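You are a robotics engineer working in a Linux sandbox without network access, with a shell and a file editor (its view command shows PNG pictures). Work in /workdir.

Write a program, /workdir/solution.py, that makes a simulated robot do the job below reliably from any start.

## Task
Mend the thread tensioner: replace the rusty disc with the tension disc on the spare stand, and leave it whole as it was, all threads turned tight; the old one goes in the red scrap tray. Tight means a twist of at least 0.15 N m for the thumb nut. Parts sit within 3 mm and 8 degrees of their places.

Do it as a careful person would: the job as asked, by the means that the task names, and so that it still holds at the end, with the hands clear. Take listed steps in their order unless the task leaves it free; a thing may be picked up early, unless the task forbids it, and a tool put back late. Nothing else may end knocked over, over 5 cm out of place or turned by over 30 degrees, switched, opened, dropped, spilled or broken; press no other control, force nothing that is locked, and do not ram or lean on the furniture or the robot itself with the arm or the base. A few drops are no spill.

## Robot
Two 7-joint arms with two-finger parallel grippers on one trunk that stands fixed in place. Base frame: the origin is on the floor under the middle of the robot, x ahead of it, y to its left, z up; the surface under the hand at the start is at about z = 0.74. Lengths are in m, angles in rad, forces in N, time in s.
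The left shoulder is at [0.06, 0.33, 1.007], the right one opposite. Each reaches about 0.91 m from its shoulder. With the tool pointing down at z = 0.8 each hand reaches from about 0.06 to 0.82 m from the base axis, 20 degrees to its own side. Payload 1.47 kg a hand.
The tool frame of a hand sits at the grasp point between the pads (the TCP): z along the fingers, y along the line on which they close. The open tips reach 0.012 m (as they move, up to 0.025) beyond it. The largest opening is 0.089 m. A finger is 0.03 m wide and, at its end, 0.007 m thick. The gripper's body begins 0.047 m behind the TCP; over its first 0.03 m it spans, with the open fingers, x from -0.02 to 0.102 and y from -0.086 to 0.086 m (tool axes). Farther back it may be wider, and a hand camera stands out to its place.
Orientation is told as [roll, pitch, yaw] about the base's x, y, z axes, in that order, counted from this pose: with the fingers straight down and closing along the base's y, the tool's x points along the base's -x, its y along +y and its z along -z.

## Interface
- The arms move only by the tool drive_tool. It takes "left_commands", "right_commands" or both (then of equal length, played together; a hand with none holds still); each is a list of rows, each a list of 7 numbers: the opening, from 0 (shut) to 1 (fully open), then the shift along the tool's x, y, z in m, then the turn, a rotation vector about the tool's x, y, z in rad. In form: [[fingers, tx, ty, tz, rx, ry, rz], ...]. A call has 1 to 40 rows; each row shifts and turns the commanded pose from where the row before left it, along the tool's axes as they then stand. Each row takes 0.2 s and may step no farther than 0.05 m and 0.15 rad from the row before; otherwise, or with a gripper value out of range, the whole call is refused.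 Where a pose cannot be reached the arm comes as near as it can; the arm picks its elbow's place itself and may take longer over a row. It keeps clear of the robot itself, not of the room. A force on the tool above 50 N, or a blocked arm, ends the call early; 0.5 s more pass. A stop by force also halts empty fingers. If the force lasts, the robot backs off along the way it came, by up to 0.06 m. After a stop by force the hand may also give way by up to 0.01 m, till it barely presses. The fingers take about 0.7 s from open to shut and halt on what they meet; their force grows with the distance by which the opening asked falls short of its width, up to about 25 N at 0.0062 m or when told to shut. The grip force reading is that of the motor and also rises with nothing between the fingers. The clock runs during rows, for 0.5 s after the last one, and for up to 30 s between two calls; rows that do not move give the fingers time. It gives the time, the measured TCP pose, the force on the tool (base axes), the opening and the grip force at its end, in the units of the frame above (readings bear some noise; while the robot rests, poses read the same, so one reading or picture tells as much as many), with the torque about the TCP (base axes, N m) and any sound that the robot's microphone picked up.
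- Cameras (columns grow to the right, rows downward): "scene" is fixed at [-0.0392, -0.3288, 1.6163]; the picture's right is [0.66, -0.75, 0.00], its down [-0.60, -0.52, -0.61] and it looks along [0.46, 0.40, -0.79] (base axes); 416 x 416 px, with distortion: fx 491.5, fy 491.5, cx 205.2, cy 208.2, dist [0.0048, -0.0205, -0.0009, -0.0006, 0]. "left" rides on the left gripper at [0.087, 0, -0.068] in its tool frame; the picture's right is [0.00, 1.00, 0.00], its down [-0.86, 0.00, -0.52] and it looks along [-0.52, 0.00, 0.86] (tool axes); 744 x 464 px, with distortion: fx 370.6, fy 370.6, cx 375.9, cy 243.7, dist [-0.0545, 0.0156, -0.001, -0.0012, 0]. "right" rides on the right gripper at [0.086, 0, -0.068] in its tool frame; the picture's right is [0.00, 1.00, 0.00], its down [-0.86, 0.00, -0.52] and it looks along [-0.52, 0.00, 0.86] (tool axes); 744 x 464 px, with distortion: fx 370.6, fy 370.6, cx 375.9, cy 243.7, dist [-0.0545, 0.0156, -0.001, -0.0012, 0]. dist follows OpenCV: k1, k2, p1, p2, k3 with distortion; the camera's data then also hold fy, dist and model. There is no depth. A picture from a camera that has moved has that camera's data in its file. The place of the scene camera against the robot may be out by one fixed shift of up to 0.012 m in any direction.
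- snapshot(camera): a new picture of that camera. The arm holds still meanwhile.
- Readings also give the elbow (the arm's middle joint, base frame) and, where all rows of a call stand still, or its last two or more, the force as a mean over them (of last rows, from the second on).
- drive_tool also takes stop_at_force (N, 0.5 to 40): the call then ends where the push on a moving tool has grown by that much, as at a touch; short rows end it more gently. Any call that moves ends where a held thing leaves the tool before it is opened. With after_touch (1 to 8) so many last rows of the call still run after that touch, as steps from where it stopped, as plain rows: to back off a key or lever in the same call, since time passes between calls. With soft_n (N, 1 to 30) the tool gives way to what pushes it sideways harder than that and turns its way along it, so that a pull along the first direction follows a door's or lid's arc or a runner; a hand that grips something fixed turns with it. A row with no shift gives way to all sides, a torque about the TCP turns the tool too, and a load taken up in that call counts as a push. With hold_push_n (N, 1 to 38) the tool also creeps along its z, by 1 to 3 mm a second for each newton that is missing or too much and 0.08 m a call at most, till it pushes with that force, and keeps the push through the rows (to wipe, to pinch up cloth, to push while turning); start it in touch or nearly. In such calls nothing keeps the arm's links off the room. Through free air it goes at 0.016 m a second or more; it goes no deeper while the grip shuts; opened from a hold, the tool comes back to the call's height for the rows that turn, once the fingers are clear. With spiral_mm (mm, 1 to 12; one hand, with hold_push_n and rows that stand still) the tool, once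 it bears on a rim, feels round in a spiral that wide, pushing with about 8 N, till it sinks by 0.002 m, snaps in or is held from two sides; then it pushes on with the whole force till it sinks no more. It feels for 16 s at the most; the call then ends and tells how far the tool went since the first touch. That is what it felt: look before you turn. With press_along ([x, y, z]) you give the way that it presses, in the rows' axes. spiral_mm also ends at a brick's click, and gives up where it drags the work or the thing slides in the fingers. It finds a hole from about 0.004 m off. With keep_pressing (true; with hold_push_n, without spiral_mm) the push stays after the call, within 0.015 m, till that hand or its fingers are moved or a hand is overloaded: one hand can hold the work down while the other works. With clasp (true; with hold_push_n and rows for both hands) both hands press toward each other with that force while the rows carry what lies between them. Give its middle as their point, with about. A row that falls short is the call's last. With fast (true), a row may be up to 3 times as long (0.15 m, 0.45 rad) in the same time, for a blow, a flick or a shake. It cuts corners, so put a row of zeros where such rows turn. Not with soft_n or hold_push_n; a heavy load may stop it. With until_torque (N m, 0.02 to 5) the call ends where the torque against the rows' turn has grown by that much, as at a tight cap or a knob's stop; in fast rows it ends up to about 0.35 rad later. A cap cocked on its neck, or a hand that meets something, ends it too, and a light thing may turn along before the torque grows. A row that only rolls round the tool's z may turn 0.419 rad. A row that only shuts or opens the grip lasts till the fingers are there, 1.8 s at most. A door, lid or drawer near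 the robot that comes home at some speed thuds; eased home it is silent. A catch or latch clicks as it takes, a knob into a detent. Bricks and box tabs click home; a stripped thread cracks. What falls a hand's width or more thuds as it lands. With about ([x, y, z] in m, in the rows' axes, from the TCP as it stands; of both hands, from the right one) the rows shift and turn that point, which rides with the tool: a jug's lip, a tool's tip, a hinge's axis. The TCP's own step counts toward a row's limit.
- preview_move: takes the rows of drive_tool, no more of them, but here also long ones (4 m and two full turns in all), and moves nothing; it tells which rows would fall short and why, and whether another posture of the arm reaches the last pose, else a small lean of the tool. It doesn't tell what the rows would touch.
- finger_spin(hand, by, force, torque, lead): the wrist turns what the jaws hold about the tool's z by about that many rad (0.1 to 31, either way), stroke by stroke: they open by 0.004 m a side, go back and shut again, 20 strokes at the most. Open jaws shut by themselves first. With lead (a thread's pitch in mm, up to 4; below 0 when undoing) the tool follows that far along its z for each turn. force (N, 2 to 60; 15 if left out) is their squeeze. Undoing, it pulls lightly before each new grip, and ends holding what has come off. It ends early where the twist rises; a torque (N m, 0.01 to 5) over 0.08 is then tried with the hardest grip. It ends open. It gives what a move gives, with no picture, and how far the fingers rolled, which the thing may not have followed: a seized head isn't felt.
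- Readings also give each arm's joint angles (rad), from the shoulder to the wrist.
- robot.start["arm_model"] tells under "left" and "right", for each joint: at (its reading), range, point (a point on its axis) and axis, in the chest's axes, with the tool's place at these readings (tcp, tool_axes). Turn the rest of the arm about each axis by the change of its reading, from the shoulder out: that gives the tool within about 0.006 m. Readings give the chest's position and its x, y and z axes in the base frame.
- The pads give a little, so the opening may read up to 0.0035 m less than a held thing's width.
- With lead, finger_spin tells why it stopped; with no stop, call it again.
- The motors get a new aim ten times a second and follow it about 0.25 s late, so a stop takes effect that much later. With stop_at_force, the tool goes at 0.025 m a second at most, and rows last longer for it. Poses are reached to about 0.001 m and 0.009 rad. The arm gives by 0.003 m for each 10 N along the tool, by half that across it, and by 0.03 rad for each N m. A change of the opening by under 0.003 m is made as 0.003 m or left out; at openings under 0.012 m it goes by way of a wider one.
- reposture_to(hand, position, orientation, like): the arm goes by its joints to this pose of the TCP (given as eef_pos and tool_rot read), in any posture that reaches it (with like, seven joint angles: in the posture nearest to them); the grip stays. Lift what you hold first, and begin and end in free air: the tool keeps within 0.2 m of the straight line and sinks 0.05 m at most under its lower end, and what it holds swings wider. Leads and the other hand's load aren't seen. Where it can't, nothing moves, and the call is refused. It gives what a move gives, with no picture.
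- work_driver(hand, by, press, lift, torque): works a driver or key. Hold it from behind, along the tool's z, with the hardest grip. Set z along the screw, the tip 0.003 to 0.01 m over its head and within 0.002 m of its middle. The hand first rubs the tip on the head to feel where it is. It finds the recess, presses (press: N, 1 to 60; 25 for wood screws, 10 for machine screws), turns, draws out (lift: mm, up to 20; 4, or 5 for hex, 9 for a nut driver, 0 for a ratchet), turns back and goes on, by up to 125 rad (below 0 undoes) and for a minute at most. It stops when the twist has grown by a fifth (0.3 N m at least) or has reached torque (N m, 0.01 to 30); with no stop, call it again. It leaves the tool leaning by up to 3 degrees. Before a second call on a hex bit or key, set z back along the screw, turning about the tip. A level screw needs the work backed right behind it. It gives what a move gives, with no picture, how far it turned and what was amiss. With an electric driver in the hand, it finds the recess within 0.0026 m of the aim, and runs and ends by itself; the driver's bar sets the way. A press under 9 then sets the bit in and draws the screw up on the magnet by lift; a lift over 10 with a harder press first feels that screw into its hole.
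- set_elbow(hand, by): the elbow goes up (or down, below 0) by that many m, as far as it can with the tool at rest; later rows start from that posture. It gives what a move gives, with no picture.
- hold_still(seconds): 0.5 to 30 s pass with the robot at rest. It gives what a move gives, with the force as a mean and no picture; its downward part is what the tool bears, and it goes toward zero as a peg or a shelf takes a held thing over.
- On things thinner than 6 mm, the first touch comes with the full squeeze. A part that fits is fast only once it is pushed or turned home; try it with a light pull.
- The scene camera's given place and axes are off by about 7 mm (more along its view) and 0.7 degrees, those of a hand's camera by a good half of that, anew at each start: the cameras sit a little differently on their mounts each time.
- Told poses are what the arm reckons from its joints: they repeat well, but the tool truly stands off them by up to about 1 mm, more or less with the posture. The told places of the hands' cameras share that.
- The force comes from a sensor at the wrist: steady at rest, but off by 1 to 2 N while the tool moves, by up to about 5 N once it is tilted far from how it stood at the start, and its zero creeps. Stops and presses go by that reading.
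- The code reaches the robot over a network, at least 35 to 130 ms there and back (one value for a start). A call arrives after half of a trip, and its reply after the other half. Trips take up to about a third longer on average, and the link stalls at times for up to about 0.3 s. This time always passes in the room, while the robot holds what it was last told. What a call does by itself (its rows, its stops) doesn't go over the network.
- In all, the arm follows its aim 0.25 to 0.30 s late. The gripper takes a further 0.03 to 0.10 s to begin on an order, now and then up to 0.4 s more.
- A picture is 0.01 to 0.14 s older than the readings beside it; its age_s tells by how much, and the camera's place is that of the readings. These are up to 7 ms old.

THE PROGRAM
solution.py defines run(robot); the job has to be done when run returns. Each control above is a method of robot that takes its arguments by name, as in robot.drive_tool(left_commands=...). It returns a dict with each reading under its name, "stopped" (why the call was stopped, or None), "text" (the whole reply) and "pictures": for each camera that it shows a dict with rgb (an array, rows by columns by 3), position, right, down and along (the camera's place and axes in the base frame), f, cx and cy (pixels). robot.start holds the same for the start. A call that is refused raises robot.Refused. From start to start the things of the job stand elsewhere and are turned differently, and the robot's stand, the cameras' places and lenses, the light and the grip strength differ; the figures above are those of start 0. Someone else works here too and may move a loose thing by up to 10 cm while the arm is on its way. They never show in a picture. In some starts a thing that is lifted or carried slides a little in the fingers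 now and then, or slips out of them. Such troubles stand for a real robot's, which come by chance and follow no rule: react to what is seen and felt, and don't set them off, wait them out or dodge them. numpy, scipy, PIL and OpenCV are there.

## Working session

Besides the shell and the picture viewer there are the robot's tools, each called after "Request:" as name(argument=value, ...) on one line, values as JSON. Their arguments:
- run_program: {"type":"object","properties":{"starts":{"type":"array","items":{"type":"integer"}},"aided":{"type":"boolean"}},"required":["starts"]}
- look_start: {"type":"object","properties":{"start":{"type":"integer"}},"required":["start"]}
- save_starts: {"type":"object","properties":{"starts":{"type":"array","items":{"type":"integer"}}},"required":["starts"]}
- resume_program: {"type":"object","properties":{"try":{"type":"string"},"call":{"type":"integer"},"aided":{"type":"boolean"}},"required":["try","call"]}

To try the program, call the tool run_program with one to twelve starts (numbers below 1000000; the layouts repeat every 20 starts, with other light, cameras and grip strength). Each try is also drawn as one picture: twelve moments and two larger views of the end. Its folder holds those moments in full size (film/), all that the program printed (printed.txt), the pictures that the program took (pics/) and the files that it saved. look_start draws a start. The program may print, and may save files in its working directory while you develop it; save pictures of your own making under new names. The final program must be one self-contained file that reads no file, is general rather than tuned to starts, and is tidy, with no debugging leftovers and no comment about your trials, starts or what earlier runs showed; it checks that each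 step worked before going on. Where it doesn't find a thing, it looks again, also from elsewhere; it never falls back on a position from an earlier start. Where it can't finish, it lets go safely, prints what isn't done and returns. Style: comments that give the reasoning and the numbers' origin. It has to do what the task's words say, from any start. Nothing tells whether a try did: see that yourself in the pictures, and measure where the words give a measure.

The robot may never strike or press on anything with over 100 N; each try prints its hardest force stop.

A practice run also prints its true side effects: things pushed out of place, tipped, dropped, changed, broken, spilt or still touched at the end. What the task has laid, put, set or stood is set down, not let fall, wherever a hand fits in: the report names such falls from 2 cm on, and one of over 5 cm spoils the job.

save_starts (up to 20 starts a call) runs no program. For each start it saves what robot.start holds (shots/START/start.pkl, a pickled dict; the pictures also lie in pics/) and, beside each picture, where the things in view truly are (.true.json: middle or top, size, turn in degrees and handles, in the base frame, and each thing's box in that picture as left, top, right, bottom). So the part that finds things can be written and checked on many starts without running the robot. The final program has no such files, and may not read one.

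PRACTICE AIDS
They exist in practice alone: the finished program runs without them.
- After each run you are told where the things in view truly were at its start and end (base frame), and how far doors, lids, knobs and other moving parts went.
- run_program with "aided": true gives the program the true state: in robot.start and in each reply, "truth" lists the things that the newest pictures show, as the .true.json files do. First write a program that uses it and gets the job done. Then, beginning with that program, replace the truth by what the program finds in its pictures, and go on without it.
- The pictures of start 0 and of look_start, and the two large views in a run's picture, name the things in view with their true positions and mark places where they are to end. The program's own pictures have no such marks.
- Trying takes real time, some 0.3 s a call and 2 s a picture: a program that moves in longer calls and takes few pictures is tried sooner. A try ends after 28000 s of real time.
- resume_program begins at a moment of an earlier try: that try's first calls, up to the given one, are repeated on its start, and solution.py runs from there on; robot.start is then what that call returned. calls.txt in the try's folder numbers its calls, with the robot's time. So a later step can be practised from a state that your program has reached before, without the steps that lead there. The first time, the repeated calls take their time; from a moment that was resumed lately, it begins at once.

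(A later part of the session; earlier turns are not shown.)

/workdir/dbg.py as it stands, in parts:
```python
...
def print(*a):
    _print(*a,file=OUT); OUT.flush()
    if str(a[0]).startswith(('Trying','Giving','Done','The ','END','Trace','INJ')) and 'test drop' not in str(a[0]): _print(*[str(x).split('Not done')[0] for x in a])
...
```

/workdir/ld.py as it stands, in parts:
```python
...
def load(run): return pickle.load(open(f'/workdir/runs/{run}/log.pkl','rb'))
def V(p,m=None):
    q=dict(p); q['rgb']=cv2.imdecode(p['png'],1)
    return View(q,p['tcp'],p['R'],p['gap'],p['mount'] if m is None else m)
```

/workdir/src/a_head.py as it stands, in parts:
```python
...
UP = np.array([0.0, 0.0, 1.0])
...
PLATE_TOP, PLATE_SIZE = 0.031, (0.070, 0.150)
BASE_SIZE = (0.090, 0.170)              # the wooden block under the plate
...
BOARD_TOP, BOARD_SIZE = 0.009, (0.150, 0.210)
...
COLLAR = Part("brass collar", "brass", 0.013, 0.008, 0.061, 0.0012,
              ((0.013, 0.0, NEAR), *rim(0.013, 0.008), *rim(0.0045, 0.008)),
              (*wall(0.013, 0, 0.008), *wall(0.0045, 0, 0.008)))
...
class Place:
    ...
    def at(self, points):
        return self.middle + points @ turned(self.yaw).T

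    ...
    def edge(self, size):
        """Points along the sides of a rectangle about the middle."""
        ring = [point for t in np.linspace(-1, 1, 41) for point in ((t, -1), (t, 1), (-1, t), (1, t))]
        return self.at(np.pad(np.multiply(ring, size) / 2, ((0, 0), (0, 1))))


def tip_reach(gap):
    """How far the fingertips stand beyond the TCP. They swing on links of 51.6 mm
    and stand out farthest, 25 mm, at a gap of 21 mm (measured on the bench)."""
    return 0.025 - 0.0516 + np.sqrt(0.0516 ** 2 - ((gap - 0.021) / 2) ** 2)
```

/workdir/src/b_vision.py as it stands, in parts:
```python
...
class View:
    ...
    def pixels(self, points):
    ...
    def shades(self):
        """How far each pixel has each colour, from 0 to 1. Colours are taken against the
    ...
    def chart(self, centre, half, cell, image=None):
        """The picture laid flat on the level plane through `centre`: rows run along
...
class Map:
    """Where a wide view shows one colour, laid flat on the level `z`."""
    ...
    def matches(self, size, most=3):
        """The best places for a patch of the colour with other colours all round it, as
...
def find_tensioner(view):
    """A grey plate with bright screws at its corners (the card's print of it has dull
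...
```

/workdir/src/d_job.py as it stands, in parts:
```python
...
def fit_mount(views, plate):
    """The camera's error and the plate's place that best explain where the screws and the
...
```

```bash
cd /workdir && cat dbg.py; echo ------; cat inj.py; echo ------; cat inj2.py; echo ------; cat flt.sh flt2.sh show.py ld.py; ls runs | tail -30
```

```text
# ======== debug wrapper (development only) ========
import pickle, traceback
np.set_printoptions(precision=1, suppress=True, linewidth=220)
_print=print; OUT=open('dbg.txt','w')
def print(*a):
    _print(*a,file=OUT); OUT.flush()
    if str(a[0]).startswith(('Trying','Giving','Done','The ','END','Trace','INJ')) and 'test drop' not in str(a[0]): _print(*[str(x).split('Not done')[0] for x in a])
LOG=[]; CTX=['']; TRUE={}; NOW=[0]
_read=Hand.read
def read(self,reply):
    _read(self,reply); NOW[0]=reply['t']
    if reply.get('heard') or 'heard:' in reply['text']: print('      HEARD',[l for l in reply['text'].split('\n') if 'heard' in l],reply['t'])
    self.reply=reply
Hand.read=read
def look(self):
    r=self.robot.snapshot(camera=self.name); pic=r['pictures'][self.name]
    self.truth=[t for t in r.get('truth') or [] if 'centre' in t]
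    LOG.append(dict({k:v for k,v in pic.items() if k!='rgb'},png=cv2.imencode('.jpg',pic['rgb'],[cv2.IMWRITE_JPEG_QUALITY,97,cv2.IMWRITE_JPEG_SAMPLING_FACTOR,cv2.IMWRITE_JPEG_SAMPLING_FACTOR_444])[1],tag=CTX[-1],tcp=self.tcp,R=self.axes,gap=self.gap,hand=self.name,mount=self.mount,truth=self.truth))
    LAST[0]=self
    return View(pic,self.tcp,self.axes,self.gap,self.mount)
Hand.look=look; LAST=[None]
def near_truth(p,name=None):
    ts=[t for t in LAST[0].truth if (name is None or t['name']==name.replace('spare','tension'))]
    if not ts: return None
    return min(ts,key=lambda t:np.linalg.norm(np.array(t['centre'])-p))
def wrap(cls,name,show=None):
    f=getattr(cls,name)
    def g(self,*a,**k):
        label=name+' '+(self.part.name+' ' if getattr(self,'part',None) and name not in('visit','survey','calibrate','search') else '')+' '.join(x.name if isinstance(x,(Part,Hand)) else x for x in a if isinstance(x,(Part,Hand,str)))
        if show is None: print('  '*(len(CTX)-1)+label,'t=%.0f'%NOW[0])
        CTX.append(label)
        try: r=f(self,*a,**k)
        except Exception as e:
            print('  '*(len(CTX)-1)+'!!',label,type(e).__name__,e); raise
        finally: CTX.pop()
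        if show: print('  '*(len(CTX)-1)+label,show(self,a,r))
        return r
    setattr(cls,name,g)
for n in ('take_from_post','put_on_post','take_from_board','put_on_board','take_from_stand','put_in_tray','retrieve','lay_aside'):
    if hasattr(Job,n): wrap(Job,n)
wrap(Job,'calibrate',lambda s,a,r:(s.hand.name,s.hand.mount*1000,s.hand.post*1000))
wrap(Job,'feel_post',lambda s,a,r:(r-a[0])*1000)
wrap(Job,'survey',lambda s,a,r:(s.places[a[0]].middle*1000,round(np.degrees(s.places[a[0]].yaw))))
wrap(Job,'check_grasp',lambda s,a,r:(s.grasp*1000,s.hand.gap))
wrap(Hand,'feel_for_hole',lambda s,a,r:(s.tcp*1000,[l[:70] for l in s.reply['text'].split('\n') if 'went' in l or 'stopped' in l]))
wrap(Hand,'spin',lambda s,a,r:(s.tcp*1000,s.gap,s.reply.get('fingers rolled'),s.stopped))
_lower=Hand.lower
def lower(self,to,**k):
    r=_lower(self,to,**k)
    if r or CTX[-1].startswith(('slip','put_in')) and not k: print('  '*len(CTX)+'lower',r,(self.tcp-to)*1000,self.force)
    return r
Hand.lower=lower
_fa=find_attitude; SC=[]
def find_attitude(*a):
    r=_fa(*a); SC.append(round(float(r[0]),2)); return r
def su(s,a,r):
    t=near_truth(r[0],s.part.name); sc=SC[:]; SC.clear()
    return ('#%d'%(len(LOG)-1),(r[0]-s.hand.post)*1000,'tilt %.0f yaw %.0f'%(np.degrees(np.arccos(np.clip(r[2][2],-1,1))),np.degrees(np.arctan2(r[2][1],r[2][0]))),sc,t and ((r[0]+r[1]*UP-t['centre'])*1000,t['tilt']))
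wrap(Job,'size_up',su)
wrap(Job,'look_from_two_sides',False)
wrap(Job,'grab',lambda s,a,r:(s.grasp*1000,s.hand.gap))
wrap(Job,'roomiest_grip',lambda s,a,r:np.multiply(r,[1,1000]))
wrap(Job,'find_stray',lambda s,a,r:('#%d'%(len(LOG)-1),None if r is None else r*1000,(near_truth(s.hand.tcp,s.part.name) or {}).get('centre')))
wrap(Job,'touch_down',lambda s,a,r:(r*1000,np.array(s.hand.reply[s.hand.name+'_joint angles']),s.hand.reply[s.hand.name+'_elbow'],(s.hand.tcp[2]-s.bench)*1000))
TW=[]
wrap(Job,'is_tight',lambda s,a,r:(r,list(TW),TW.clear()))
_drive=Hand.drive
def drive(self,steps,**k):
    a,m=self.axes,self.moment; _drive(self,steps,**k)
    if CTX[-1].startswith('is_tight'): TW.append(round(self.moment[2]*100))
Hand.drive=drive
for n in ('slip_over','let_go','take','visit'): wrap(Job,n,False)
_fo=find_outline
def find_outline(views,part,guess,search):
    f,c=_fo(views,part,guess,search); view=views[0]
    if not CTX[-1].startswith(('survey','size_up','retrieve')) and not (CTX[-1].startswith('check') and abs(guess[2]-JOB[0].held_foot[2])>0.001):
        t=near_truth(f,part.name)
        print('  '*len(CTX)+'#%d'%(len(LOG)-1),CTX[-1].split()[0],'outline',((f-guess)@view.axes)[:2]*1000,'%.2f'%c,'' if t is None else ('true-seen',(t['centre']-f-part.height/2*UP)@view.axes*1000,'tilt',t['tilt']))
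    return f,c
_fs=find_seat
def find_seat(view,guess,part,search):
    r=_fs(view,guess,part,search)
    if part is None and not CTX[-1].startswith('survey'): print('  '*len(CTX)+'#%d'%(len(LOG)-1),'pin',None if r is None else (r-guess)[:2]*1000,'%.2f'%find_glint(view,guess+(PIN_GLINT-PEG_SEAT)*UP,0.003,search)[1])
    return r
JOB=[None]; _init=Job.__init__
def init(self,robot): JOB[0]=self; _init(self,robot)
Job.__init__=init
_run=run
def run(robot):
    try: _run(robot)
    except Exception: print(traceback.format_exc())
    finally: pickle.dump(LOG,open('log.pkl','wb')); print('END t=%.0f pics=%d'%(NOW[0],len(LOG)))
------


# ======== drop injection (development only) ========
import random
RNG=[None]; ARMED=[False]; RATE=0.75
_shift=Job.shift
def shift(self,part,*a):
    if RNG[0] is None: RNG[0]=random.Random(int(self.plate.middle[0]*1e7))
    ARMED[0]=RNG[0].random()<RATE; _shift(self,part,*a)
Job.shift=shift
_hop=Hand.hop
def hop(self,over,*a,**k):
    if ARMED[0] and self.laden and np.linalg.norm((over-self.tcp)[:2])>0.1:
        ARMED[0]=False; r=RNG[0]; f=0.5-0.5*np.cos(np.pi*r.uniform(0.05,0.95))
        way=(over-self.aim)*FLAT; L=np.linalg.norm(way); u=way/L; v=0.025*np.sqrt(4*f*(1-f))
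        _hop(self,self.aim+u*max(f*L-3*v,0))
        self.opening=0; d=np.r_[(u*v)@self.aim_axes,0,0,0]; g=(self.gap+0.006)/FULL_GAP
        rows=[[0,*d],[0,*d],[g,*d],[g,*d],[g,*d*0]]
        self.read(self.robot.drive_tool(**{self.name+'_commands':[[float(x) for x in row] for row in rows]}))
        self.opening=g; self.adopt_pose(); self.rest()
        self.hop(self.tcp-[0.04,0,0],z=BENCH_Z+0.28); self.look()
        t=near_truth(self.tcp*FLAT+BENCH_Z*UP,JOB[0].part.name)
        print('INJ',JOB[0].part.name,'f=%.2f'%f,None if t is None else (((np.array(t['centre'])-JOB[0].plate.middle)*1000).round().astype(int).tolist(),t['tilt']),'t=%.0f'%NOW[0])
        raise Lost('test drop')
    _hop(self,over,*a,**k)
Hand.hop=hop
------


# ======== drop-and-recover loop (development only) ========
import random
COUNT={NUT:3,SPRING:3,COLLAR:2}
def drop(job,r):
    h=job.hand; tilt=r.choice([0,r.uniform(0.5,1.3)])
    at=h.post+[r.uniform(-0.06,0.05),r.uniform(0.1,0.33),0]
    h.hop(at,z=BENCH_Z+(0.15 if not tilt else 0.11),twist=r.uniform(1.2,2.4) if tilt else TWIST)
    if tilt: h.move(h.aim,h.aim_axes@Rotation.from_euler('y',tilt).as_matrix())
    v=r.uniform(0,0.02 if job.part is not NUT else 0.008); d=np.r_[(np.array([0,r.choice([-1,1]),0])*v)@h.aim_axes,0,0,0]; g=(h.gap+0.006)/FULL_GAP
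    rows=[[0,*d],[0,*d],[g,*d],[g,*d],[g,*d*0]]
    h.read(h.robot.drive_tool(**{h.name+'_commands':[[float(x) for x in row] for row in rows]}))
    h.opening=g; h.adopt_pose(); h.rest()
    h.hop(h.tcp-[0.04,0,0],z=BENCH_Z+0.28); h.look()
    t=near_truth(h.tcp*FLAT+BENCH_Z*UP,job.part.name)
    print('INJ',job.part.name,None if t is None else (((np.array(t['centre'])-job.plate.middle)*1000).round().astype(int).tolist(),t['tilt']),'t=%.0f'%NOW[0])
def steps(self):
    r=random.Random(int(self.left.tcp[0]*1e7)+SEED)
    def put():
        if left[self.part]:
            left[self.part]-=1; self.hand.look(); t=near_truth(self.hand.tcp,self.part.name)
            if t and t['tilt']>8: print('INJ held with tilt',t['tilt'])
            drop(self,r); self.tried=[]
            self.shift(self.part,self.retrieve,put,'peg board')
        else: self.put_on_board()
    left=dict(COUNT)
    return [('prep',self.prepare,())]+[(p.name,self.shift,(p,self.take_from_post,put,'peg board')) for p in COUNT]
Job.steps=steps
SEED=1
------
#!/bin/bash
grep -v "outline\|  pin \|check_grasp\|!! retrieve\|!! take_\|lower False" runs/$1/dbg.txt | sed 's/array//g; s/np.float64//g; s/  */ /g; s/thumb nut/nut/g; s/cone spring/spring/g' | cut -c1-200
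#!/bin/bash
grep "INJ\|size_up\|roomiest\|Trying\|HEARD\|grab .*(\|touch_down" runs/$1/dbg.txt | grep -v '!!' | sed 's/array//g; s/np.float64//g; s/  */ /g; s/thumb nut//g; s/cone spring//g; s/brass collar//g; s/[()]//g; s/\([0-9]\.[0-9][0-9]\)[0-9]\{5,\}/\1/g' | awk '/touch_down/ && $2+0<4 && $(NF)+0>0 && $0 !~ /-3\.|-2\.[89]\]/ {next} /grab/ {printf " | gap %s\n",$NF; next} {print}' | cut -c1-150
import cv2,numpy as np,pickle,sys
# show.py run i,j,k [full]
L=pickle.load(open('runs/'+sys.argv[1]+'/log.pkl','rb'))
idx=[]
for a in sys.argv[2].split(','):
    if ':' in a: b,c=a.split(':'); idx+=range(int(b),min(int(c)+1,len(L)))
    else: idx.append(int(a))
full=len(sys.argv)>3
ims=[]
for i in idx:
    p=L[i]; im=cv2.imdecode(p['png'],1)[...,::-1].copy()
    if not full: im=cv2.resize(im[150:420,255:505],None,fx=1.2,fy=1.2,interpolation=cv2.INTER_CUBIC)
    im=np.clip(im*1.4,0,255).astype(np.uint8)
    cv2.putText(im,f"{i} {p['tag']}",(3,14),0,0.45,(0,255,255),1); ims.append(im)
n=min(2 if full else 4,len(ims))
while len(ims)%n: ims.append(ims[0]*0)
cv2.imwrite('pics/a.png',np.vstack([np.hstack(ims[i:i+n]) for i in range(0,len(ims),n)]))
import pickle,glob,sys
exec(''.join(open(f).read() for f in sorted(glob.glob('/workdir/src/[a-z]_*.py'))))
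np.set_printoptions(precision=2,suppress=True,linewidth=220)
def load(run): return pickle.load(open(f'/workdir/runs/{run}/log.pkl','rb'))
def V(p,m=None):
    q=dict(p); q['rgb']=cv2.imdecode(p['png'],1)
    return View(q,p['tcp'],p['R'],p['gap'],p['mount'] if m is None else m)
013_start9
014_start11
014_start12
014_start14
014_start15
014_start16
014_start17
014_start18
014_start19
015_start12
016_start12
017_start0
017_start10
017_start16
017_start18
017_start5
017_start8
018_start100
018_start101
018_start102
018_start103
018_start104
018_start105
019_start101
019_start102
019_start104
020_start100
020_start102
020_start103
020_start114
```

```bash
cd /workdir && ./flt2.sh 020_start114 2>&1 | cut -c1-200 | tail -80
```

```text
INJ  None t=287
 size_up  '#26', [ 32.8, 272.2, 9. ], 'tilt 180 yaw 0', [0.21, 0.44], None
 roomiest_grip  [ 1.7 -8. ]
 | gap 0.0277
 size_up  '#28', [-118.6, 89.5, 0. ], 'tilt 180 yaw 0', [0.46], [ 0.9, 0.9, -0.3], 180
 | gap 0.0274
 touch_down  2.31, [-0. , 0.6, -0.5, 2.4, 1.4, 1.6, -3. ], [0.264, 0.367, 1.221], 29.42
 size_up  '#30', [-126. , 111.2, 0. ], 'tilt 0 yaw 0', [0.4], [ 0.5, 1.7, -0.3], 0
 roomiest_grip  [0.5 0. ]
 HEARD ['heard: thud'] 412.7
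INJ  [6, 173, 15], 0 t=416
 size_up  '#37', [ 5.8, 172.5, 9. ], 'tilt 0 yaw 0', [0.18, 0.36], [ 0.3, 1. , -0.3], 0
 roomiest_grip  [ 2.1 -8. ]
Trying again: something is in the way of the .
 size_up  '#41', [ 5.9, 172.4, 9. ], 'tilt 0 yaw 0', [0.18, 0.38], [ 0.4, 0.9, -0.3], 0
 roomiest_grip  [0.9 0. ]
Trying again: something is in the way of the .
 size_up  '#45', [ 5.6, 172.6, 9. ], 'tilt 0 yaw 0', [0.18, 0.37], [ 0.1, 1.1, -0.3], 0
 roomiest_grip  [1.2 8. ]
Trying again: something is in the way of the .
 size_up  '#49', [ 5.5, 172.5, 9. ], 'tilt 0 yaw 0', [0.18, 0.37], [-0. , 1. , -0.3], 0
 roomiest_grip  [ 0.6 -8. ]
 | gap 0.0277
 size_up  '#51', [-117.6, 90.9, 0. ], 'tilt 0 yaw 0', [0.4], [ 0.9, 0.4, -0.3], 0
 roomiest_grip  [0.5 0. ]
 HEARD ['heard: thud'] 588.8
INJ  [6, 255, 15], 0 t=594
 size_up  '#58', [ 6.2, 254.6, 9. ], 'tilt 0 yaw 0', [0.19, 0.34], [ 0.7, 1.1, -0.3], 0
 roomiest_grip  [2.2 0. ]
 HEARD ['heard: thud'] 670.6
INJ  [15, 443, 9], 98 t=674
 size_up  '#70', [ 15. , 442.2, 0. ], 'tilt 99 yaw 140', [0.24], [ 0.5, 0.7, -0.7], 98
 roomiest_grip  [0.5 0. ]
 | gap 0.0201
 size_up  '#72', [-120.8, 88.3, 0. ], 'tilt 99 yaw 130', [0.28], [ 0.7, -0.2, -0.7], 98
 | gap 0.0198
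 touch_down  5.08, [-0. , 0.6, -0.6, 2.4, 1.4, 1.6, -3. ], [0.264, 0.366, 1.2211], 29.42
 size_up  '#74', [-125.4, 95.7, 0. ], 'tilt 0 yaw 0', [0.26], [ 0.1, 1.2, -1.8], 0
 roomiest_grip  [0.5 0. ]
Trying again: the  has slid in the fingers.
 size_up  '#77', [-119.6, 89.6, 0. ], 'tilt 0 yaw 0', [0.27], [-0.1, 1.1, -1.8], 0
 roomiest_grip  [0.8 0. ]
 HEARD ['heard: thud'] 835.8
INJ  [43, 161, 18], 98 t=839
 size_up  '#84', [ 42.7, 160.6, 9. ], 'tilt 99 yaw 0', [0.25, 0.29, 0.34], [ 0.2, 1.1, -0.7], 98
 roomiest_grip  [0.7 8. ]
Trying again: something is in the way of the .
 size_up  '#88', [ 43.2, 160.1, 9. ], 'tilt 99 yaw 0', [0.26, 0.28, 0.3], [ 0.7, 1.6, -0.7], 98
 roomiest_grip  [2.5 4. ]
Trying again: something is in the way of the .
 size_up  '#92', [ 42.9, 159.8, 9. ], 'tilt 99 yaw 0', [0.25, 0.28, 0.31], [ 0.4, 1.3, -0.7], 98
 roomiest_grip  [ 1.7 -8. ]
 | gap 0.027
Trying again: the  has rolled away.
 size_up  '#98', [ 43. , 160.2, 9. ], 'tilt 99 yaw 0', [0.01, 0.28, 0.3, 0.34], [ 0.5, 1.7, -0.7], 98
 roomiest_grip  [2.8 8. ]
Trying again: something is in the way of the .
 size_up  '#102', [ 41.8, 159.8, 9. ], 'tilt 99 yaw 0', [0.28, 0.28, 0.32], [ 0.3, 1.3, -0.7], 98
 roomiest_grip  [2.2 4. ]
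 | gap 0.0274
 size_up  '#104', [-119.7, 89.2, 0. ], 'tilt 99 yaw -80', [0.26], [-0.2, 0.7, -0.7], 98
Trying again: something is in the way of the .
 size_up  '#108', [-118.7, 89.3, 0. ], 'tilt 99 yaw -80', [0.28], [ 0.8, 0.8, -0.7], 98
 | gap 0.0198
 touch_down  6.17, [-0.1, 0.6, -0.5, 2.4, 1.4, 1.6, -3. ], [0.263, 0.3679, 1.221], 29.42
 size_up  '#110', [-123.2, 99.4, 0. ], 'tilt 0 yaw 0', [0.24], [ 0.3, 0.9, -1.8], 0
 roomiest_grip  [0.5 0. ]
 HEARD ['heard: thud'] 1124.8
INJ  [-61, 190, 19], 0 t=1128
 size_up  '#117', [-61.3, 190.1, 9. ], 'tilt 0 yaw 0', [0.16, 0.21, 0.26], [ 0.2, 1.6, -1.8], 0
 roomiest_grip  [ 1.4 -4. ]
 | gap 0.0205
 size_up  '#119', [-120.2, 89.7, 0. ], 'tilt 0 yaw 0', [0.26], [ 0.3, 1.2, -1.8], 0
 roomiest_grip  [0.5 0. ]
 HEARD ['heard: thud'] 1239.8
INJ  [-35, 319, 13], 0 t=1243
```

```bash
cd /workdir && tail -22 runs/020_start114/dbg.txt | cut -c1-200; tail -16 runs/020_start100/dbg.txt | cut -c1-200; cat t23.py | head -40
```

```text
        #123 check_grasp outline [0.2 0.3] 0.53 ('true-seen', array([ 0.9, -1.5, -0.9]), 'tilt', 0)
    check_grasp cone spring  (array([ 0. , -0. , 26.1]), 0.0205)
      lower False [-0.1  0.5  0. ] [-0.3  1.2  0.2]
      lower True [-0.3  0.3  3.8] [-0.1  1.2  0.3]
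      #124 let_go outline [ 0.3 -0.9] 0.78 ('true-seen', array([ 1.8,  0. , -0.8]), 'tilt', 0)
take_from_post brass collar  t=1220
        #125 check_grasp outline [ 0.5 -0.2] 0.59 ('true-seen', array([ 1.1, -0.5, -0.4]), 'tilt', 0)
    check_grasp brass collar  (array([ 0.4,  0. , 25.7]), 0.0255)
      HEARD ['heard: thud'] 1239.8
INJ brass collar ([-35, 319, 13], 0) t=1243
retrieve brass collar  t=1243
  find_stray brass collar  ('#129', None, [0.495, 0.529, 0.753])
  find_stray brass collar  ('#130', None, [0.495, 0.529, 0.753])
  find_stray brass collar  ('#131', None, [0.495, 0.529, 0.753])
  find_stray brass collar  ('#132', None, [0.495, 0.529, 0.753])
  find_stray brass collar  ('#133', None, [0.495, 0.529, 0.753])
  find_stray brass collar  ('#134', None, [0.495, 0.529, 0.753])
  find_stray brass collar  ('#135', None, [0.495, 0.529, 0.753])
  find_stray brass collar  ('#136', None, [0.495, 0.529, 0.753])
  !! retrieve brass collar  Trouble the brass collar is nowhere to be seen
Giving up: the brass collar is nowhere to be seen. Not done: brass collar.
END t=1271 pics=137
take_from_post brass collar  t=865
        #87 check_grasp outline [ 0.4 -0.1] 0.61 ('true-seen', array([-1.5, -0.7, -0.3]), 'tilt', 0)
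    check_grasp brass collar  (array([ 0.7,  0. , 26.6]), 0.0255)
INJ brass collar ([-19, 303, 13], 0) t=890
retrieve brass collar  t=890
  find_stray brass collar  ('#91', None, [0.46, 0.413, 0.753])
  find_stray brass collar  ('#92', None, [0.46, 0.413, 0.753])
  find_stray brass collar  ('#93', None, [0.46, 0.413, 0.753])
  find_stray brass collar  ('#94', None, [0.46, 0.413, 0.753])
  find_stray brass collar  ('#95', None, [0.46, 0.413, 0.753])
  find_stray brass collar  ('#96', None, [0.46, 0.413, 0.753])
  find_stray brass collar  ('#97', None, [0.46, 0.413, 0.753])
  find_stray brass collar  ('#98', None, [0.46, 0.413, 0.753])
  !! retrieve brass collar  Trouble the brass collar is nowhere to be seen
Giving up: the brass collar is nowhere to be seen. Not done: brass collar.
END t=914 pics=99
from ld import *
P={p.name:p for p in (NUT,SPRING,COLLAR,DISC,SPARE,RUSTY)}
TAGS=('size_up','look_from')
def cases(runs):
    for run in runs:
        L=load(run); last=None; i=0
        while i+1<len(L):
            if not (L[i]['tag'].startswith(TAGS) and L[i+1]['tag'].startswith(TAGS)): i+=1; continue
            p=L[i+1]; i+=2
            if run[:3]=='017' and i<len(L) and L[i]['tag'].startswith(TAGS) and np.linalg.norm(L[i]['tcp']-p['tcp'])<0.003 and not (i+1<len(L) and L[i+1]['tag'].startswith(TAGS)): pass
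            part=[q for n,q in P.items() if n in p['tag']][0]
            t=[t for t in p['truth'] if t['name']==part.name.replace('spare','tension')]
            if not t: continue
            t=min(t,key=lambda t:np.linalg.norm((np.array(t['centre'])-p['tcp'])[:2]))
            if (last is not None and np.linalg.norm(np.subtract(t['centre'],last[0]))<0.002 and t['tilt']==last[1]): continue
            last=t['centre'],t['tilt']
            yield run,i-1,part,t,[V(L[i-2]),V(p)]
def crop(v,c,im,h=36,z=2):
    px=v.pixels(np.array(c)).astype(int)
    im=np.pad(im,((h,h),(h,h),(0,0)))[px[1]:px[1]+2*h,px[0]:px[0]+2*h]
    return cv2.resize(np.clip(im,0,255).astype(np.uint8),None,fx=z,fy=z,interpolation=cv2.INTER_CUBIC)
def sheet(ims,n=8):
    while len(ims)%n: ims.append(ims[0]*0)
    cv2.imwrite('pics/a.png',np.vstack([np.hstack(ims[i:i+n]) for i in range(0,len(ims),n)]))
if __name__=='__main__':
    ims=[]
    for run,i,part,t,vs in cases(sys.argv[1:]):
        if t['tilt']<5: continue
        v=vs[0]
        a=crop(v,t['centre'],v.picture['rgb'][...,::-1]*1.2); cv2.putText(a,f'{run[9:]}#{i} {t["tilt"]}',(2,12),0,0.45,(0,255,255)); ims.append(a)
        ims.append(crop(v,t['centre'],np.dstack([v.shades['grey'],v.shades[part.colour],v.shades['dark']*0])*255))
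    sheet(ims)
```

```bash
cd /workdir && cat > t30.py <<'E'
from ld import *
for run,ids,true in (('020_start114',range(129,137),[0.495,0.529,0.753]),('020_start100',range(91,99),[0.46,0.413,0.753])):
    L=load(run)
    first=[V(p) for p in L if p['tag'].startswith('calibrate')][-8:]
    for i in ids:
        v=V(L[i]); before=min(first,key=lambda o:np.linalg.norm(o.origin-v.origin))
        z=0.74+BOARD_TOP+COLLAR.height
        m=Map(v,'brass',z); old=cv2.dilate(Map(before,'brass',z).shade,np.ones((5,5),np.uint8))
        raw=m.at(np.array(true)) if np.abs(np.array(true)-m.centre)[:2].max()<0.47 else None
        m.shade=np.maximum(m.shade-old,0)
        print(run,i,raw,[(round(float(s),2),((c-true)*1000)[:2].round()) for s,c,_ in m.matches(0.026,3)])
E
python3 t30.py; python3 show.py 020_start114 129 full
```

```text
020_start114 129 0.45543405 [(0.7, array([2., 1.])), (0.0, array([188., 262.])), (0.0, array([143., 268.]))]
020_start114 130 0.0 [(0.69, array([ 3., -1.])), (0.0, array([120., 269.])), (0.0, array([  -3., -385.]))]
020_start114 131 0.032478616 [(0.44, array([-1.,  1.])), (0.0, array([ 338., -116.])), (0.0, array([ -1., -47.]))]
020_start114 132 0.0012257136 [(0.51, array([ 2., -1.])), (0.0, array([ 353., -118.])), (0.0, array([ -4., -49.]))]
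020_start114 133 None [(0.0, array([ -439., -1038.])), (0.0, array([ -439., -1008.])), (0.0, array([-439., -978.]))]
020_start114 134 None [(0.0, array([ -569., -1073.])), (0.0, array([ -569., -1043.])), (0.0, array([ -569., -1013.]))]
020_start114 135 None [(0.0, array([ -448., -1206.])), (0.0, array([ -448., -1176.])), (0.0, array([ -448., -1146.]))]
020_start114 136 None [(0.0, array([ -579., -1233.])), (0.0, array([ -579., -1203.])), (0.0, array([ -579., -1173.]))]
020_start100 91 0.07138102 [(0.56, array([-2., -0.])), (0.0, array([  -2., -384.])), (0.0, array([   4., -186.]))]
020_start100 92 0.0 [(0.73, array([-0.,  0.])), (0.0, array([381., 363.])), (0.0, array([351., 324.]))]
020_start100 93 0.0 [(0.38, array([3., 1.])), (0.0, array([  -3., -386.])), (0.0, array([   6., -662.]))]
020_start100 94 0.0 [(0.59, array([ 1., -1.])), (0.0, array([223., -67.])), (0.0, array([ 61., 281.]))]
020_start100 95 None [(0.0, array([-546., -954.])), (0.0, array([-546., -924.])), (0.0, array([-546., -894.]))]
020_start100 96 0.0 [(0.0, array([-416., -923.])), (0.0, array([-416., -893.])), (0.0, array([-416., -863.]))]
020_start100 97 None [(0.0, array([ -35., -222.])), (0.0, array([ -11., -168.])), (0.0, array([-416., -210.]))]
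020_start100 98 None [(0.0, array([ -424., -1085.])), (0.0, array([ -424., -1055.])), (0.0, array([ -424., -1025.]))]
```

View /workdir/pics/a.png

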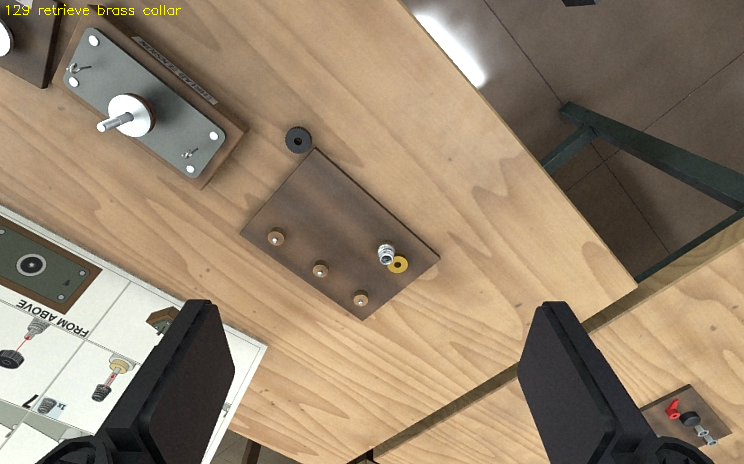

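```bash
cd /workdir && cat > t31.py <<'E'
from ld import *
L=load('020_start114')
ims=[]
for i in (129,124):
    v=V(L[i]); im=np.clip((v.picture['rgb'][...,::-1]/255.)**0.5*255,0,255).astype(np.uint8)
    Z=3; im=cv2.resize(im,None,fx=Z,fy=Z,interpolation=cv2.INTER_CUBIC)
    tip=tip_reach(v.gap)
    for side in (-1,1):
        for h in (0,0.01,0.02,0.03,0.04):
            for t in (0,0.007,0.014):
                p=v.pixels(v.tcp+v.axes@[0.015,side*(v.gap/2+t),tip-h])
                cv2.circle(im,tuple(((p+0.5)*Z).astype(int)),2,(0,255,255),-1)
    print(v.gap)
    x0=60 if i==129 else 170
    ims.append(im[250*Z:,x0*Z:(x0+220)*Z])
cv2.imwrite('pics/a.png',np.hstack(ims))
E
python3 t31.py
```

```text
0.0889
0.0357
```

View /workdir/pics/a.png

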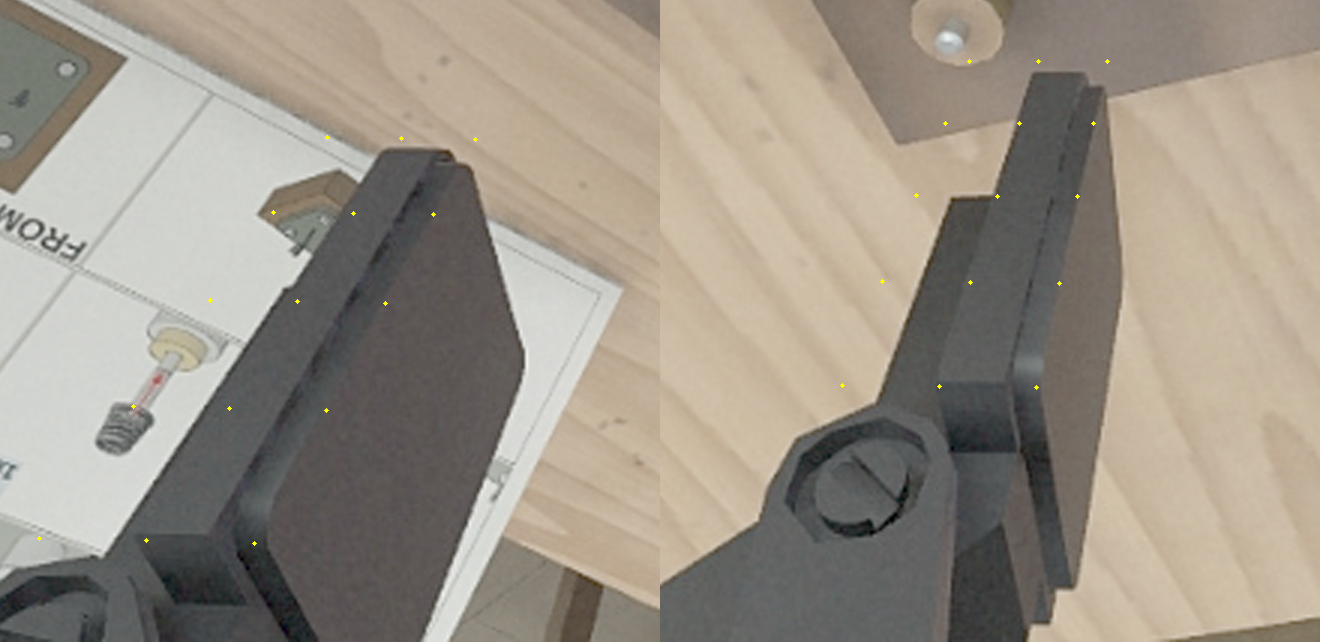

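```bash
cd /workdir && cat > t32.py <<'E'
from ld import *
L=load('020_start114')
print([(i,p['tag']) for i,p in enumerate(L[:20])])
cal=[V(p) for p in L if p['tag'].startswith('calibrate')][:7]
plate=find_tensioner(V(L[0])); m,plate=fit_mount(cal,plate); print(plate.middle,plate.yaw)
ims=[]
for i in (129,130,131,132):
    v=V(L[i]); im=np.clip((v.picture['rgb'][...,::-1]/255.)**0.8*255,0,255).astype(np.uint8)
    Z=3; im=cv2.resize(im,None,fx=Z,fy=Z,interpolation=cv2.INTER_CUBIC)
    for size,h,c in ((BASE_SIZE,0.025,(0,255,255)),(BASE_SIZE,0,(255,255,0)),(PLATE_SIZE,0.031,(0,0,255))):
        for p in v.pixels(plate.edge(size)[::3]+h*UP): cv2.circle(im,tuple(((p+0.5)*Z).astype(int)),1,c,-1)
    c=(v.pixels(plate.middle)*Z).astype(int); im=np.pad(im,((330,330),(330,330),(0,0)))
    ims.append(im[c[1]:c[1]+660,c[0]:c[0]+660])
cv2.imwrite('pics/a.png',np.hstack(ims[:2]))
E
python3 t32.py; cat shots/*/pics/*scene*.true.json 2>/dev/null | head -c 100; ls shots | head -3; python3 - <<'E'
import json,glob
f=sorted(glob.glob('/workdir/shots/14/**/*scene*.true.json',recursive=True))
for t in json.load(open(f[0])) if f else []: print({k:v for k,v in t.items() if k!='box'} if isinstance(t,dict) else t)
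E
```

```text
[(0, ''), (1, 'calibrate '), (2, 'calibrate '), (3, 'calibrate '), (4, 'calibrate '), (5, 'calibrate '), (6, 'calibrate '), (7, 'calibrate '), (8, 'calibrate '), (9, 'calibrate '), (10, 'calibrate '), (11, 'calibrate '), (12, 'calibrate '), (13, 'calibrate '), (14, 'calibrate '), (15, 'calibrate '), (16, 'survey peg board'), (17, 'survey spare stand'), (18, 'survey scrap tray'), (19, 'take_from_post thumb nut ')]
[0.53 0.21 0.74] 0.0006178498564321787
{"time_s": 0.0, "things": [{"name": "tension disc", "centre": [0.584, -0.088, 0.764], "size": [0.0380
1
10
time_s
things
```

View /workdir/pics/a.png

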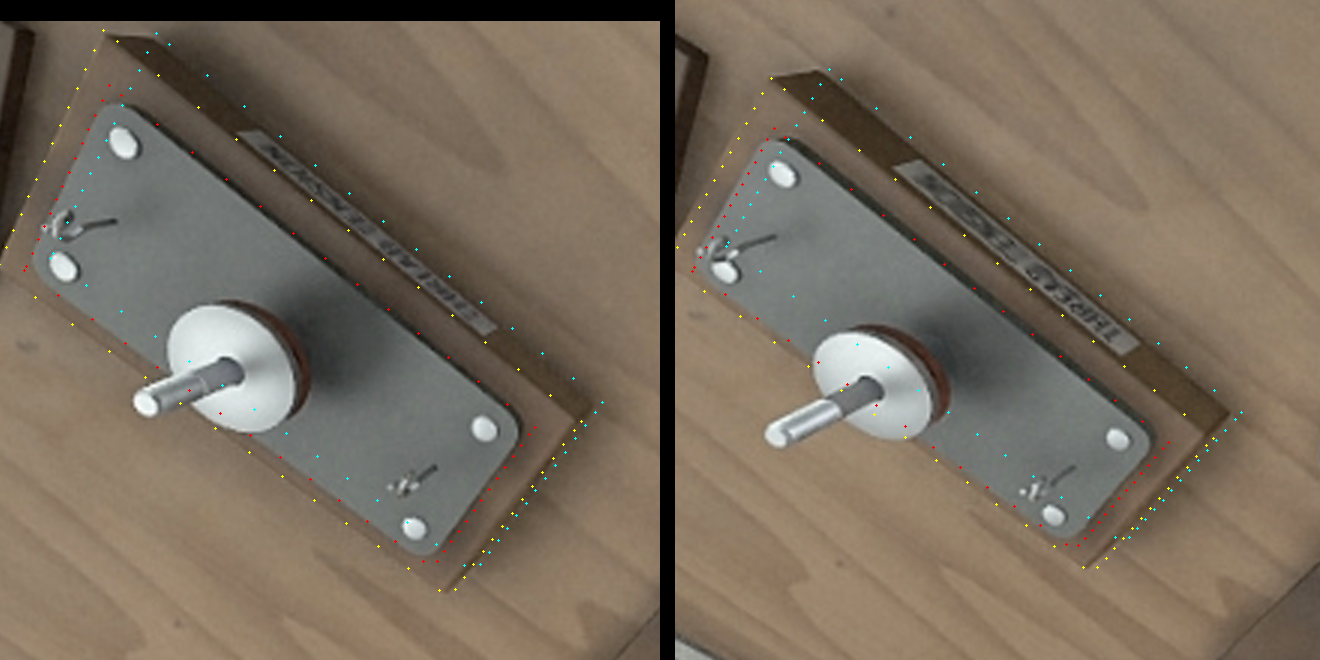

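```bash
cd /workdir && python3 - <<'E'
import json,glob
for s in (14,3,7):
    f=sorted(glob.glob(f'/workdir/shots/{s}/**/*scene*.true.json',recursive=True))
    for t in json.load(open(f[0]))['things']: print({k:v for k,v in t.items() if k!='box'})
    print()
E
python3 show.py 020_start114 17,12 full
```

```text
{'name': 'felt washer', 'centre': [0.53, 0.21, 0.786], 'size': [0.026, 0.026, 0.005], 'yaw': -90.0, 'tilt': 0, 'foot_top_z': [0.784, 0.789]}
{'name': 'tension disc', 'centre': [0.57, 0.068, 0.764], 'size': [0.038, 0.038, 0.006], 'yaw': -80.0, 'tilt': 0, 'foot_top_z': [0.761, 0.767]}
{'name': 'tension disc', 'centre': [0.53, 0.21, 0.798], 'size': [0.038, 0.038, 0.006], 'yaw': -90.0, 'tilt': 0, 'foot_top_z': [0.795, 0.801]}
{'name': 'brass collar', 'centre': [0.53, 0.21, 0.805], 'size': [0.026, 0.026, 0.008], 'yaw': -90.0, 'tilt': 0, 'foot_top_z': [0.801, 0.809]}
{'name': 'cone spring', 'centre': [0.53, 0.21, 0.819], 'size': [0.022, 0.022, 0.02], 'yaw': -90.0, 'tilt': 0, 'foot_top_z': [0.809, 0.829]}
{'name': 'thumb nut', 'centre': [0.53, 0.21, 0.835], 'size': [0.028, 0.028, 0.013], 'yaw': -90.0, 'tilt': 0, 'foot_top_z': [0.829, 0.842]}
{'name': 'rusty disc', 'centre': [0.53, 0.21, 0.792], 'size': [0.038, 0.038, 0.006], 'yaw': -90.0, 'tilt': 0, 'foot_top_z': [0.789, 0.795]}
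{'name': 'red scrap tray', 'top': [0.469, -0.087, 0.744], 'size': [0.12, 0.1], 'yaw': -66.0}
{'name': 'scrap tray', 'centre': [0.469, -0.087, 0.755], 'size': [0.13, 0.11, 0.03], 'yaw': -66.0, 'tilt': 0, 'foot_top_z': [0.74, 0.77]}
{'name': 'spare stand', 'centre': [0.561, 0.066, 0.754], 'size': [0.08, 0.09, 0.028], 'yaw': -80.0, 'tilt': 0, 'foot_top_z': [0.74, 0.768]}
{'name': 'peg board', 'centre': [0.53, 0.46, 0.754], 'size': [0.21, 0.15, 0.028], 'yaw': -90.0, 'tilt': 0, 'foot_top_z': [0.74, 0.768]}

{'name': 'tension disc', 'centre': [0.489, -0.027, 0.764], 'size': [0.038, 0.038, 0.006], 'yaw': -97.0, 'tilt': 0, 'foot_top_z': [0.761, 0.767]}
{'name': 'tension disc', 'centre': [0.43, 0.21, 0.798], 'size': [0.038, 0.038, 0.006], 'yaw': -90.0, 'tilt': 0, 'foot_top_z': [0.795, 0.801]}
{'name': 'brass collar', 'centre': [0.43, 0.21, 0.805], 'size': [0.026, 0.026, 0.008], 'yaw': -90.0, 'tilt': 0, 'foot_top_z': [0.801, 0.809]}
{'name': 'cone spring', 'centre': [0.43, 0.21, 0.819], 'size': [0.022, 0.022, 0.02], 'yaw': -90.0, 'tilt': 0, 'foot_top_z': [0.809, 0.829]}
{'name': 'thumb nut', 'centre': [0.43, 0.21, 0.835], 'size': [0.028, 0.028, 0.013], 'yaw': -90.0, 'tilt': 0, 'foot_top_z': [0.829, 0.842]}
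{'name': 'rusty disc', 'centre': [0.43, 0.21, 0.792], 'size': [0.038, 0.038, 0.006], 'yaw': -90.0, 'tilt': 0, 'foot_top_z': [0.789, 0.795]}
{'name': 'red scrap tray', 'top': [0.289, -0.09, 0.744], 'size': [0.12, 0.1], 'yaw': -84.0}
{'name': 'peg board', 'centre': [0.43, 0.46, 0.754], 'size': [0.21, 0.15, 0.028], 'yaw': -90.0, 'tilt': 0, 'foot_top_z': [0.74, 0.768]}
{'name': 'spare stand', 'centre': [0.48, -0.025, 0.754], 'size': [0.08, 0.09, 0.028], 'yaw': -97.0, 'tilt': 0, 'foot_top_z': [0.74, 0.768]}
{'name': 'scrap tray', 'centre': [0.289, -0.09, 0.755], 'size': [0.13, 0.11, 0.03], 'yaw': -84.0, 'tilt': 0, 'foot_top_z': [0.74, 0.77]}
{'name': 'leaflet', 'centre': [0.717, 0.109, 0.873], 'size': [0.42, 0.193, 0.265], 'yaw': -80.0, 'tilt': 0, 'foot_top_z': [0.74, 1.005]}

{'name': 'tension disc', 'centre': [0.577, -0.07, 0.764], 'size': [0.038, 0.038, 0.006], 'yaw': -117.0, 'tilt': 0, 'foot_top_z': [0.761, 0.767]}
{'name': 'tension disc', 'centre': [0.48, 0.11, 0.798], 'size': [0.038, 0.038, 0.006], 'yaw': -90.0, 'tilt': 0, 'foot_top_z': [0.795, 0.801]}
{'name': 'brass collar', 'centre': [0.48, 0.11, 0.805], 'size': [0.026, 0.026, 0.008], 'yaw': -90.0, 'tilt': 0, 'foot_top_z': [0.801, 0.809]}
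{'name': 'cone spring', 'centre': [0.48, 0.11, 0.819], 'size': [0.022, 0.022, 0.02], 'yaw': -90.0, 'tilt': 0, 'foot_top_z': [0.809, 0.829]}
{'name': 'thumb nut', 'centre': [0.48, 0.11, 0.835], 'size': [0.028, 0.028, 0.013], 'yaw': -90.0, 'tilt': 0, 'foot_top_z': [0.829, 0.842]}
{'name': 'rusty disc', 'centre': [0.48, 0.11, 0.792], 'size': [0.038, 0.038, 0.006], 'yaw': -90.0, 'tilt': 0, 'foot_top_z': [0.789, 0.795]}
{'name': 'red scrap tray', 'top': [0.419, -0.125, 0.744], 'size': [0.12, 0.1], 'yaw': -108.0}
{'name': 'peg board', 'centre': [0.48, 0.36, 0.754], 'size': [0.21, 0.15, 0.028], 'yaw': -90.0, 'tilt': 0, 'foot_top_z': [0.74, 0.768]}
{'name': 'scrap tray', 'centre': [0.419, -0.125, 0.755], 'size': [0.13, 0.11, 0.03], 'yaw': -108.0, 'tilt': 0, 'foot_top_z': [0.74, 0.77]}
{'name': 'spare stand', 'centre': [0.568, -0.066, 0.754], 'size': [0.08, 0.09, 0.028], 'yaw': -117.0, 'tilt': 0, 'foot_top_z': [0.74, 0.768]}
```

View /workdir/pics/a.png

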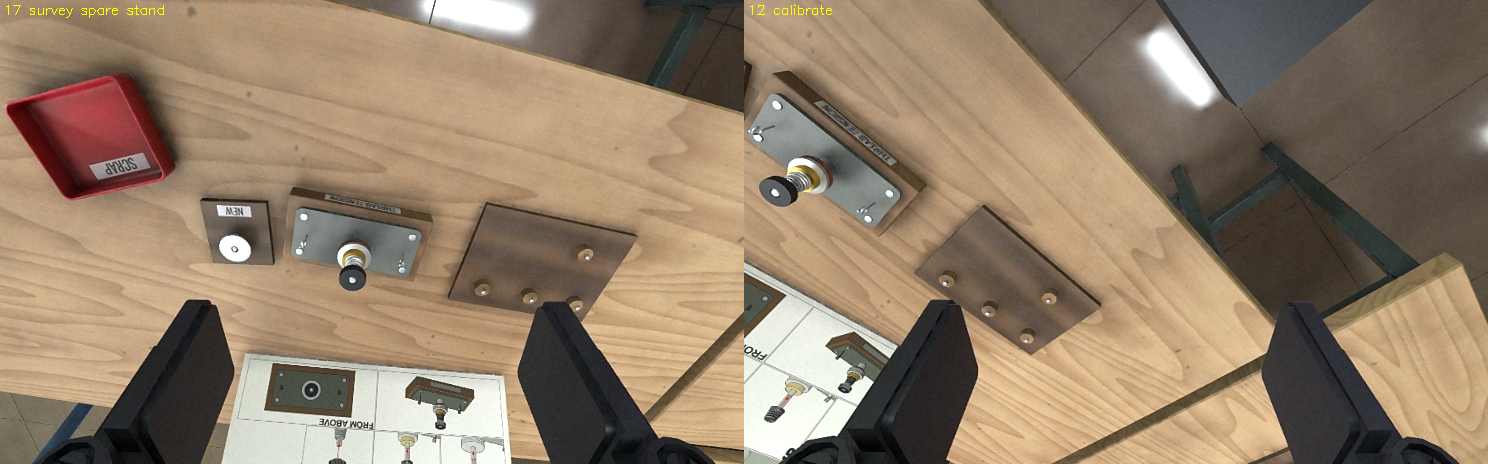

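```bash
cd /workdir && cat > t33.py <<'E'
from ld import *
from collections import defaultdict
R=defaultdict(list)
SZ={'steel':0.022,'black':0.028,'brass':0.026,'rust':0.038}
for run in ('018_start100','018_start101','018_start102','018_start103','018_start104','018_start105','017_start0','017_start10','017_start16','017_start5'):
    L=load(run)
    for p in L:
        if p['tcp'][2]<0.88: continue
        if not p['tag'].startswith(('retrieve','survey','put_in','let_go','find_stray')): continue
        v=V(p)
        for t in p['truth']:
            if t['name'] not in ('thumb nut','cone spring','brass collar','tension disc','rusty disc'): continue
            c=np.array(t['centre'])
            if c[2]>0.785: continue
            if np.linalg.norm(c-v.origin)>0.5: continue
            for col,size in SZ.items():
                ch=v.chart(c,0.045,0.003,v.shades[col]); x,y=np.mgrid[-15:16,-15:16]*0.003
                out=np.hypot(x,y)-size/2; ins=(out<0)&(out>-0.018); ar=(out>0)&(out<0.018)
                R[t['name'],col].append(ch[ins].mean()-ch[ar].mean())
for k in sorted(R): print(k,len(R[k]),np.percentile(R[k],[10,50,90,100]))
E
python3 t33.py
```

```text
('brass collar', 'black') 34 [-0.14 -0.01  0.    0.  ]
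('brass collar', 'brass') 34 [0.   0.71 0.85 0.86]
('brass collar', 'rust') 34 [0.   0.   0.02 0.04]
('brass collar', 'steel') 34 [0.   0.02 0.03 0.05]
('cone spring', 'black') 64 [0.   0.05 0.13 0.17]
('cone spring', 'brass') 64 [0. 0. 0. 0.]
('cone spring', 'rust') 64 [-0.  0.  0.  0.]
('cone spring', 'steel') 64 [0.   0.34 0.51 0.58]
('rusty disc', 'black') 47 [-0.  0.  0.  0.]
('rusty disc', 'brass') 47 [0. 0. 0. 0.]
('rusty disc', 'rust') 47 [0.   0.   0.92 0.95]
('rusty disc', 'steel') 47 [-0.02  0.    0.    0.  ]
('tension disc', 'black') 104 [-0.1  -0.    0.    0.04]
('tension disc', 'brass') 104 [0. 0. 0. 0.]
('tension disc', 'rust') 104 [-0.  0.  0.  0.]
('tension disc', 'steel') 104 [0.   0.24 0.62 0.63]
('thumb nut', 'black') 105 [0.   0.69 0.89 0.92]
('thumb nut', 'brass') 105 [0. 0. 0. 0.]
('thumb nut', 'rust') 105 [-0.    0.    0.    0.01]
('thumb nut', 'steel') 105 [0.   0.   0.   0.02]
```

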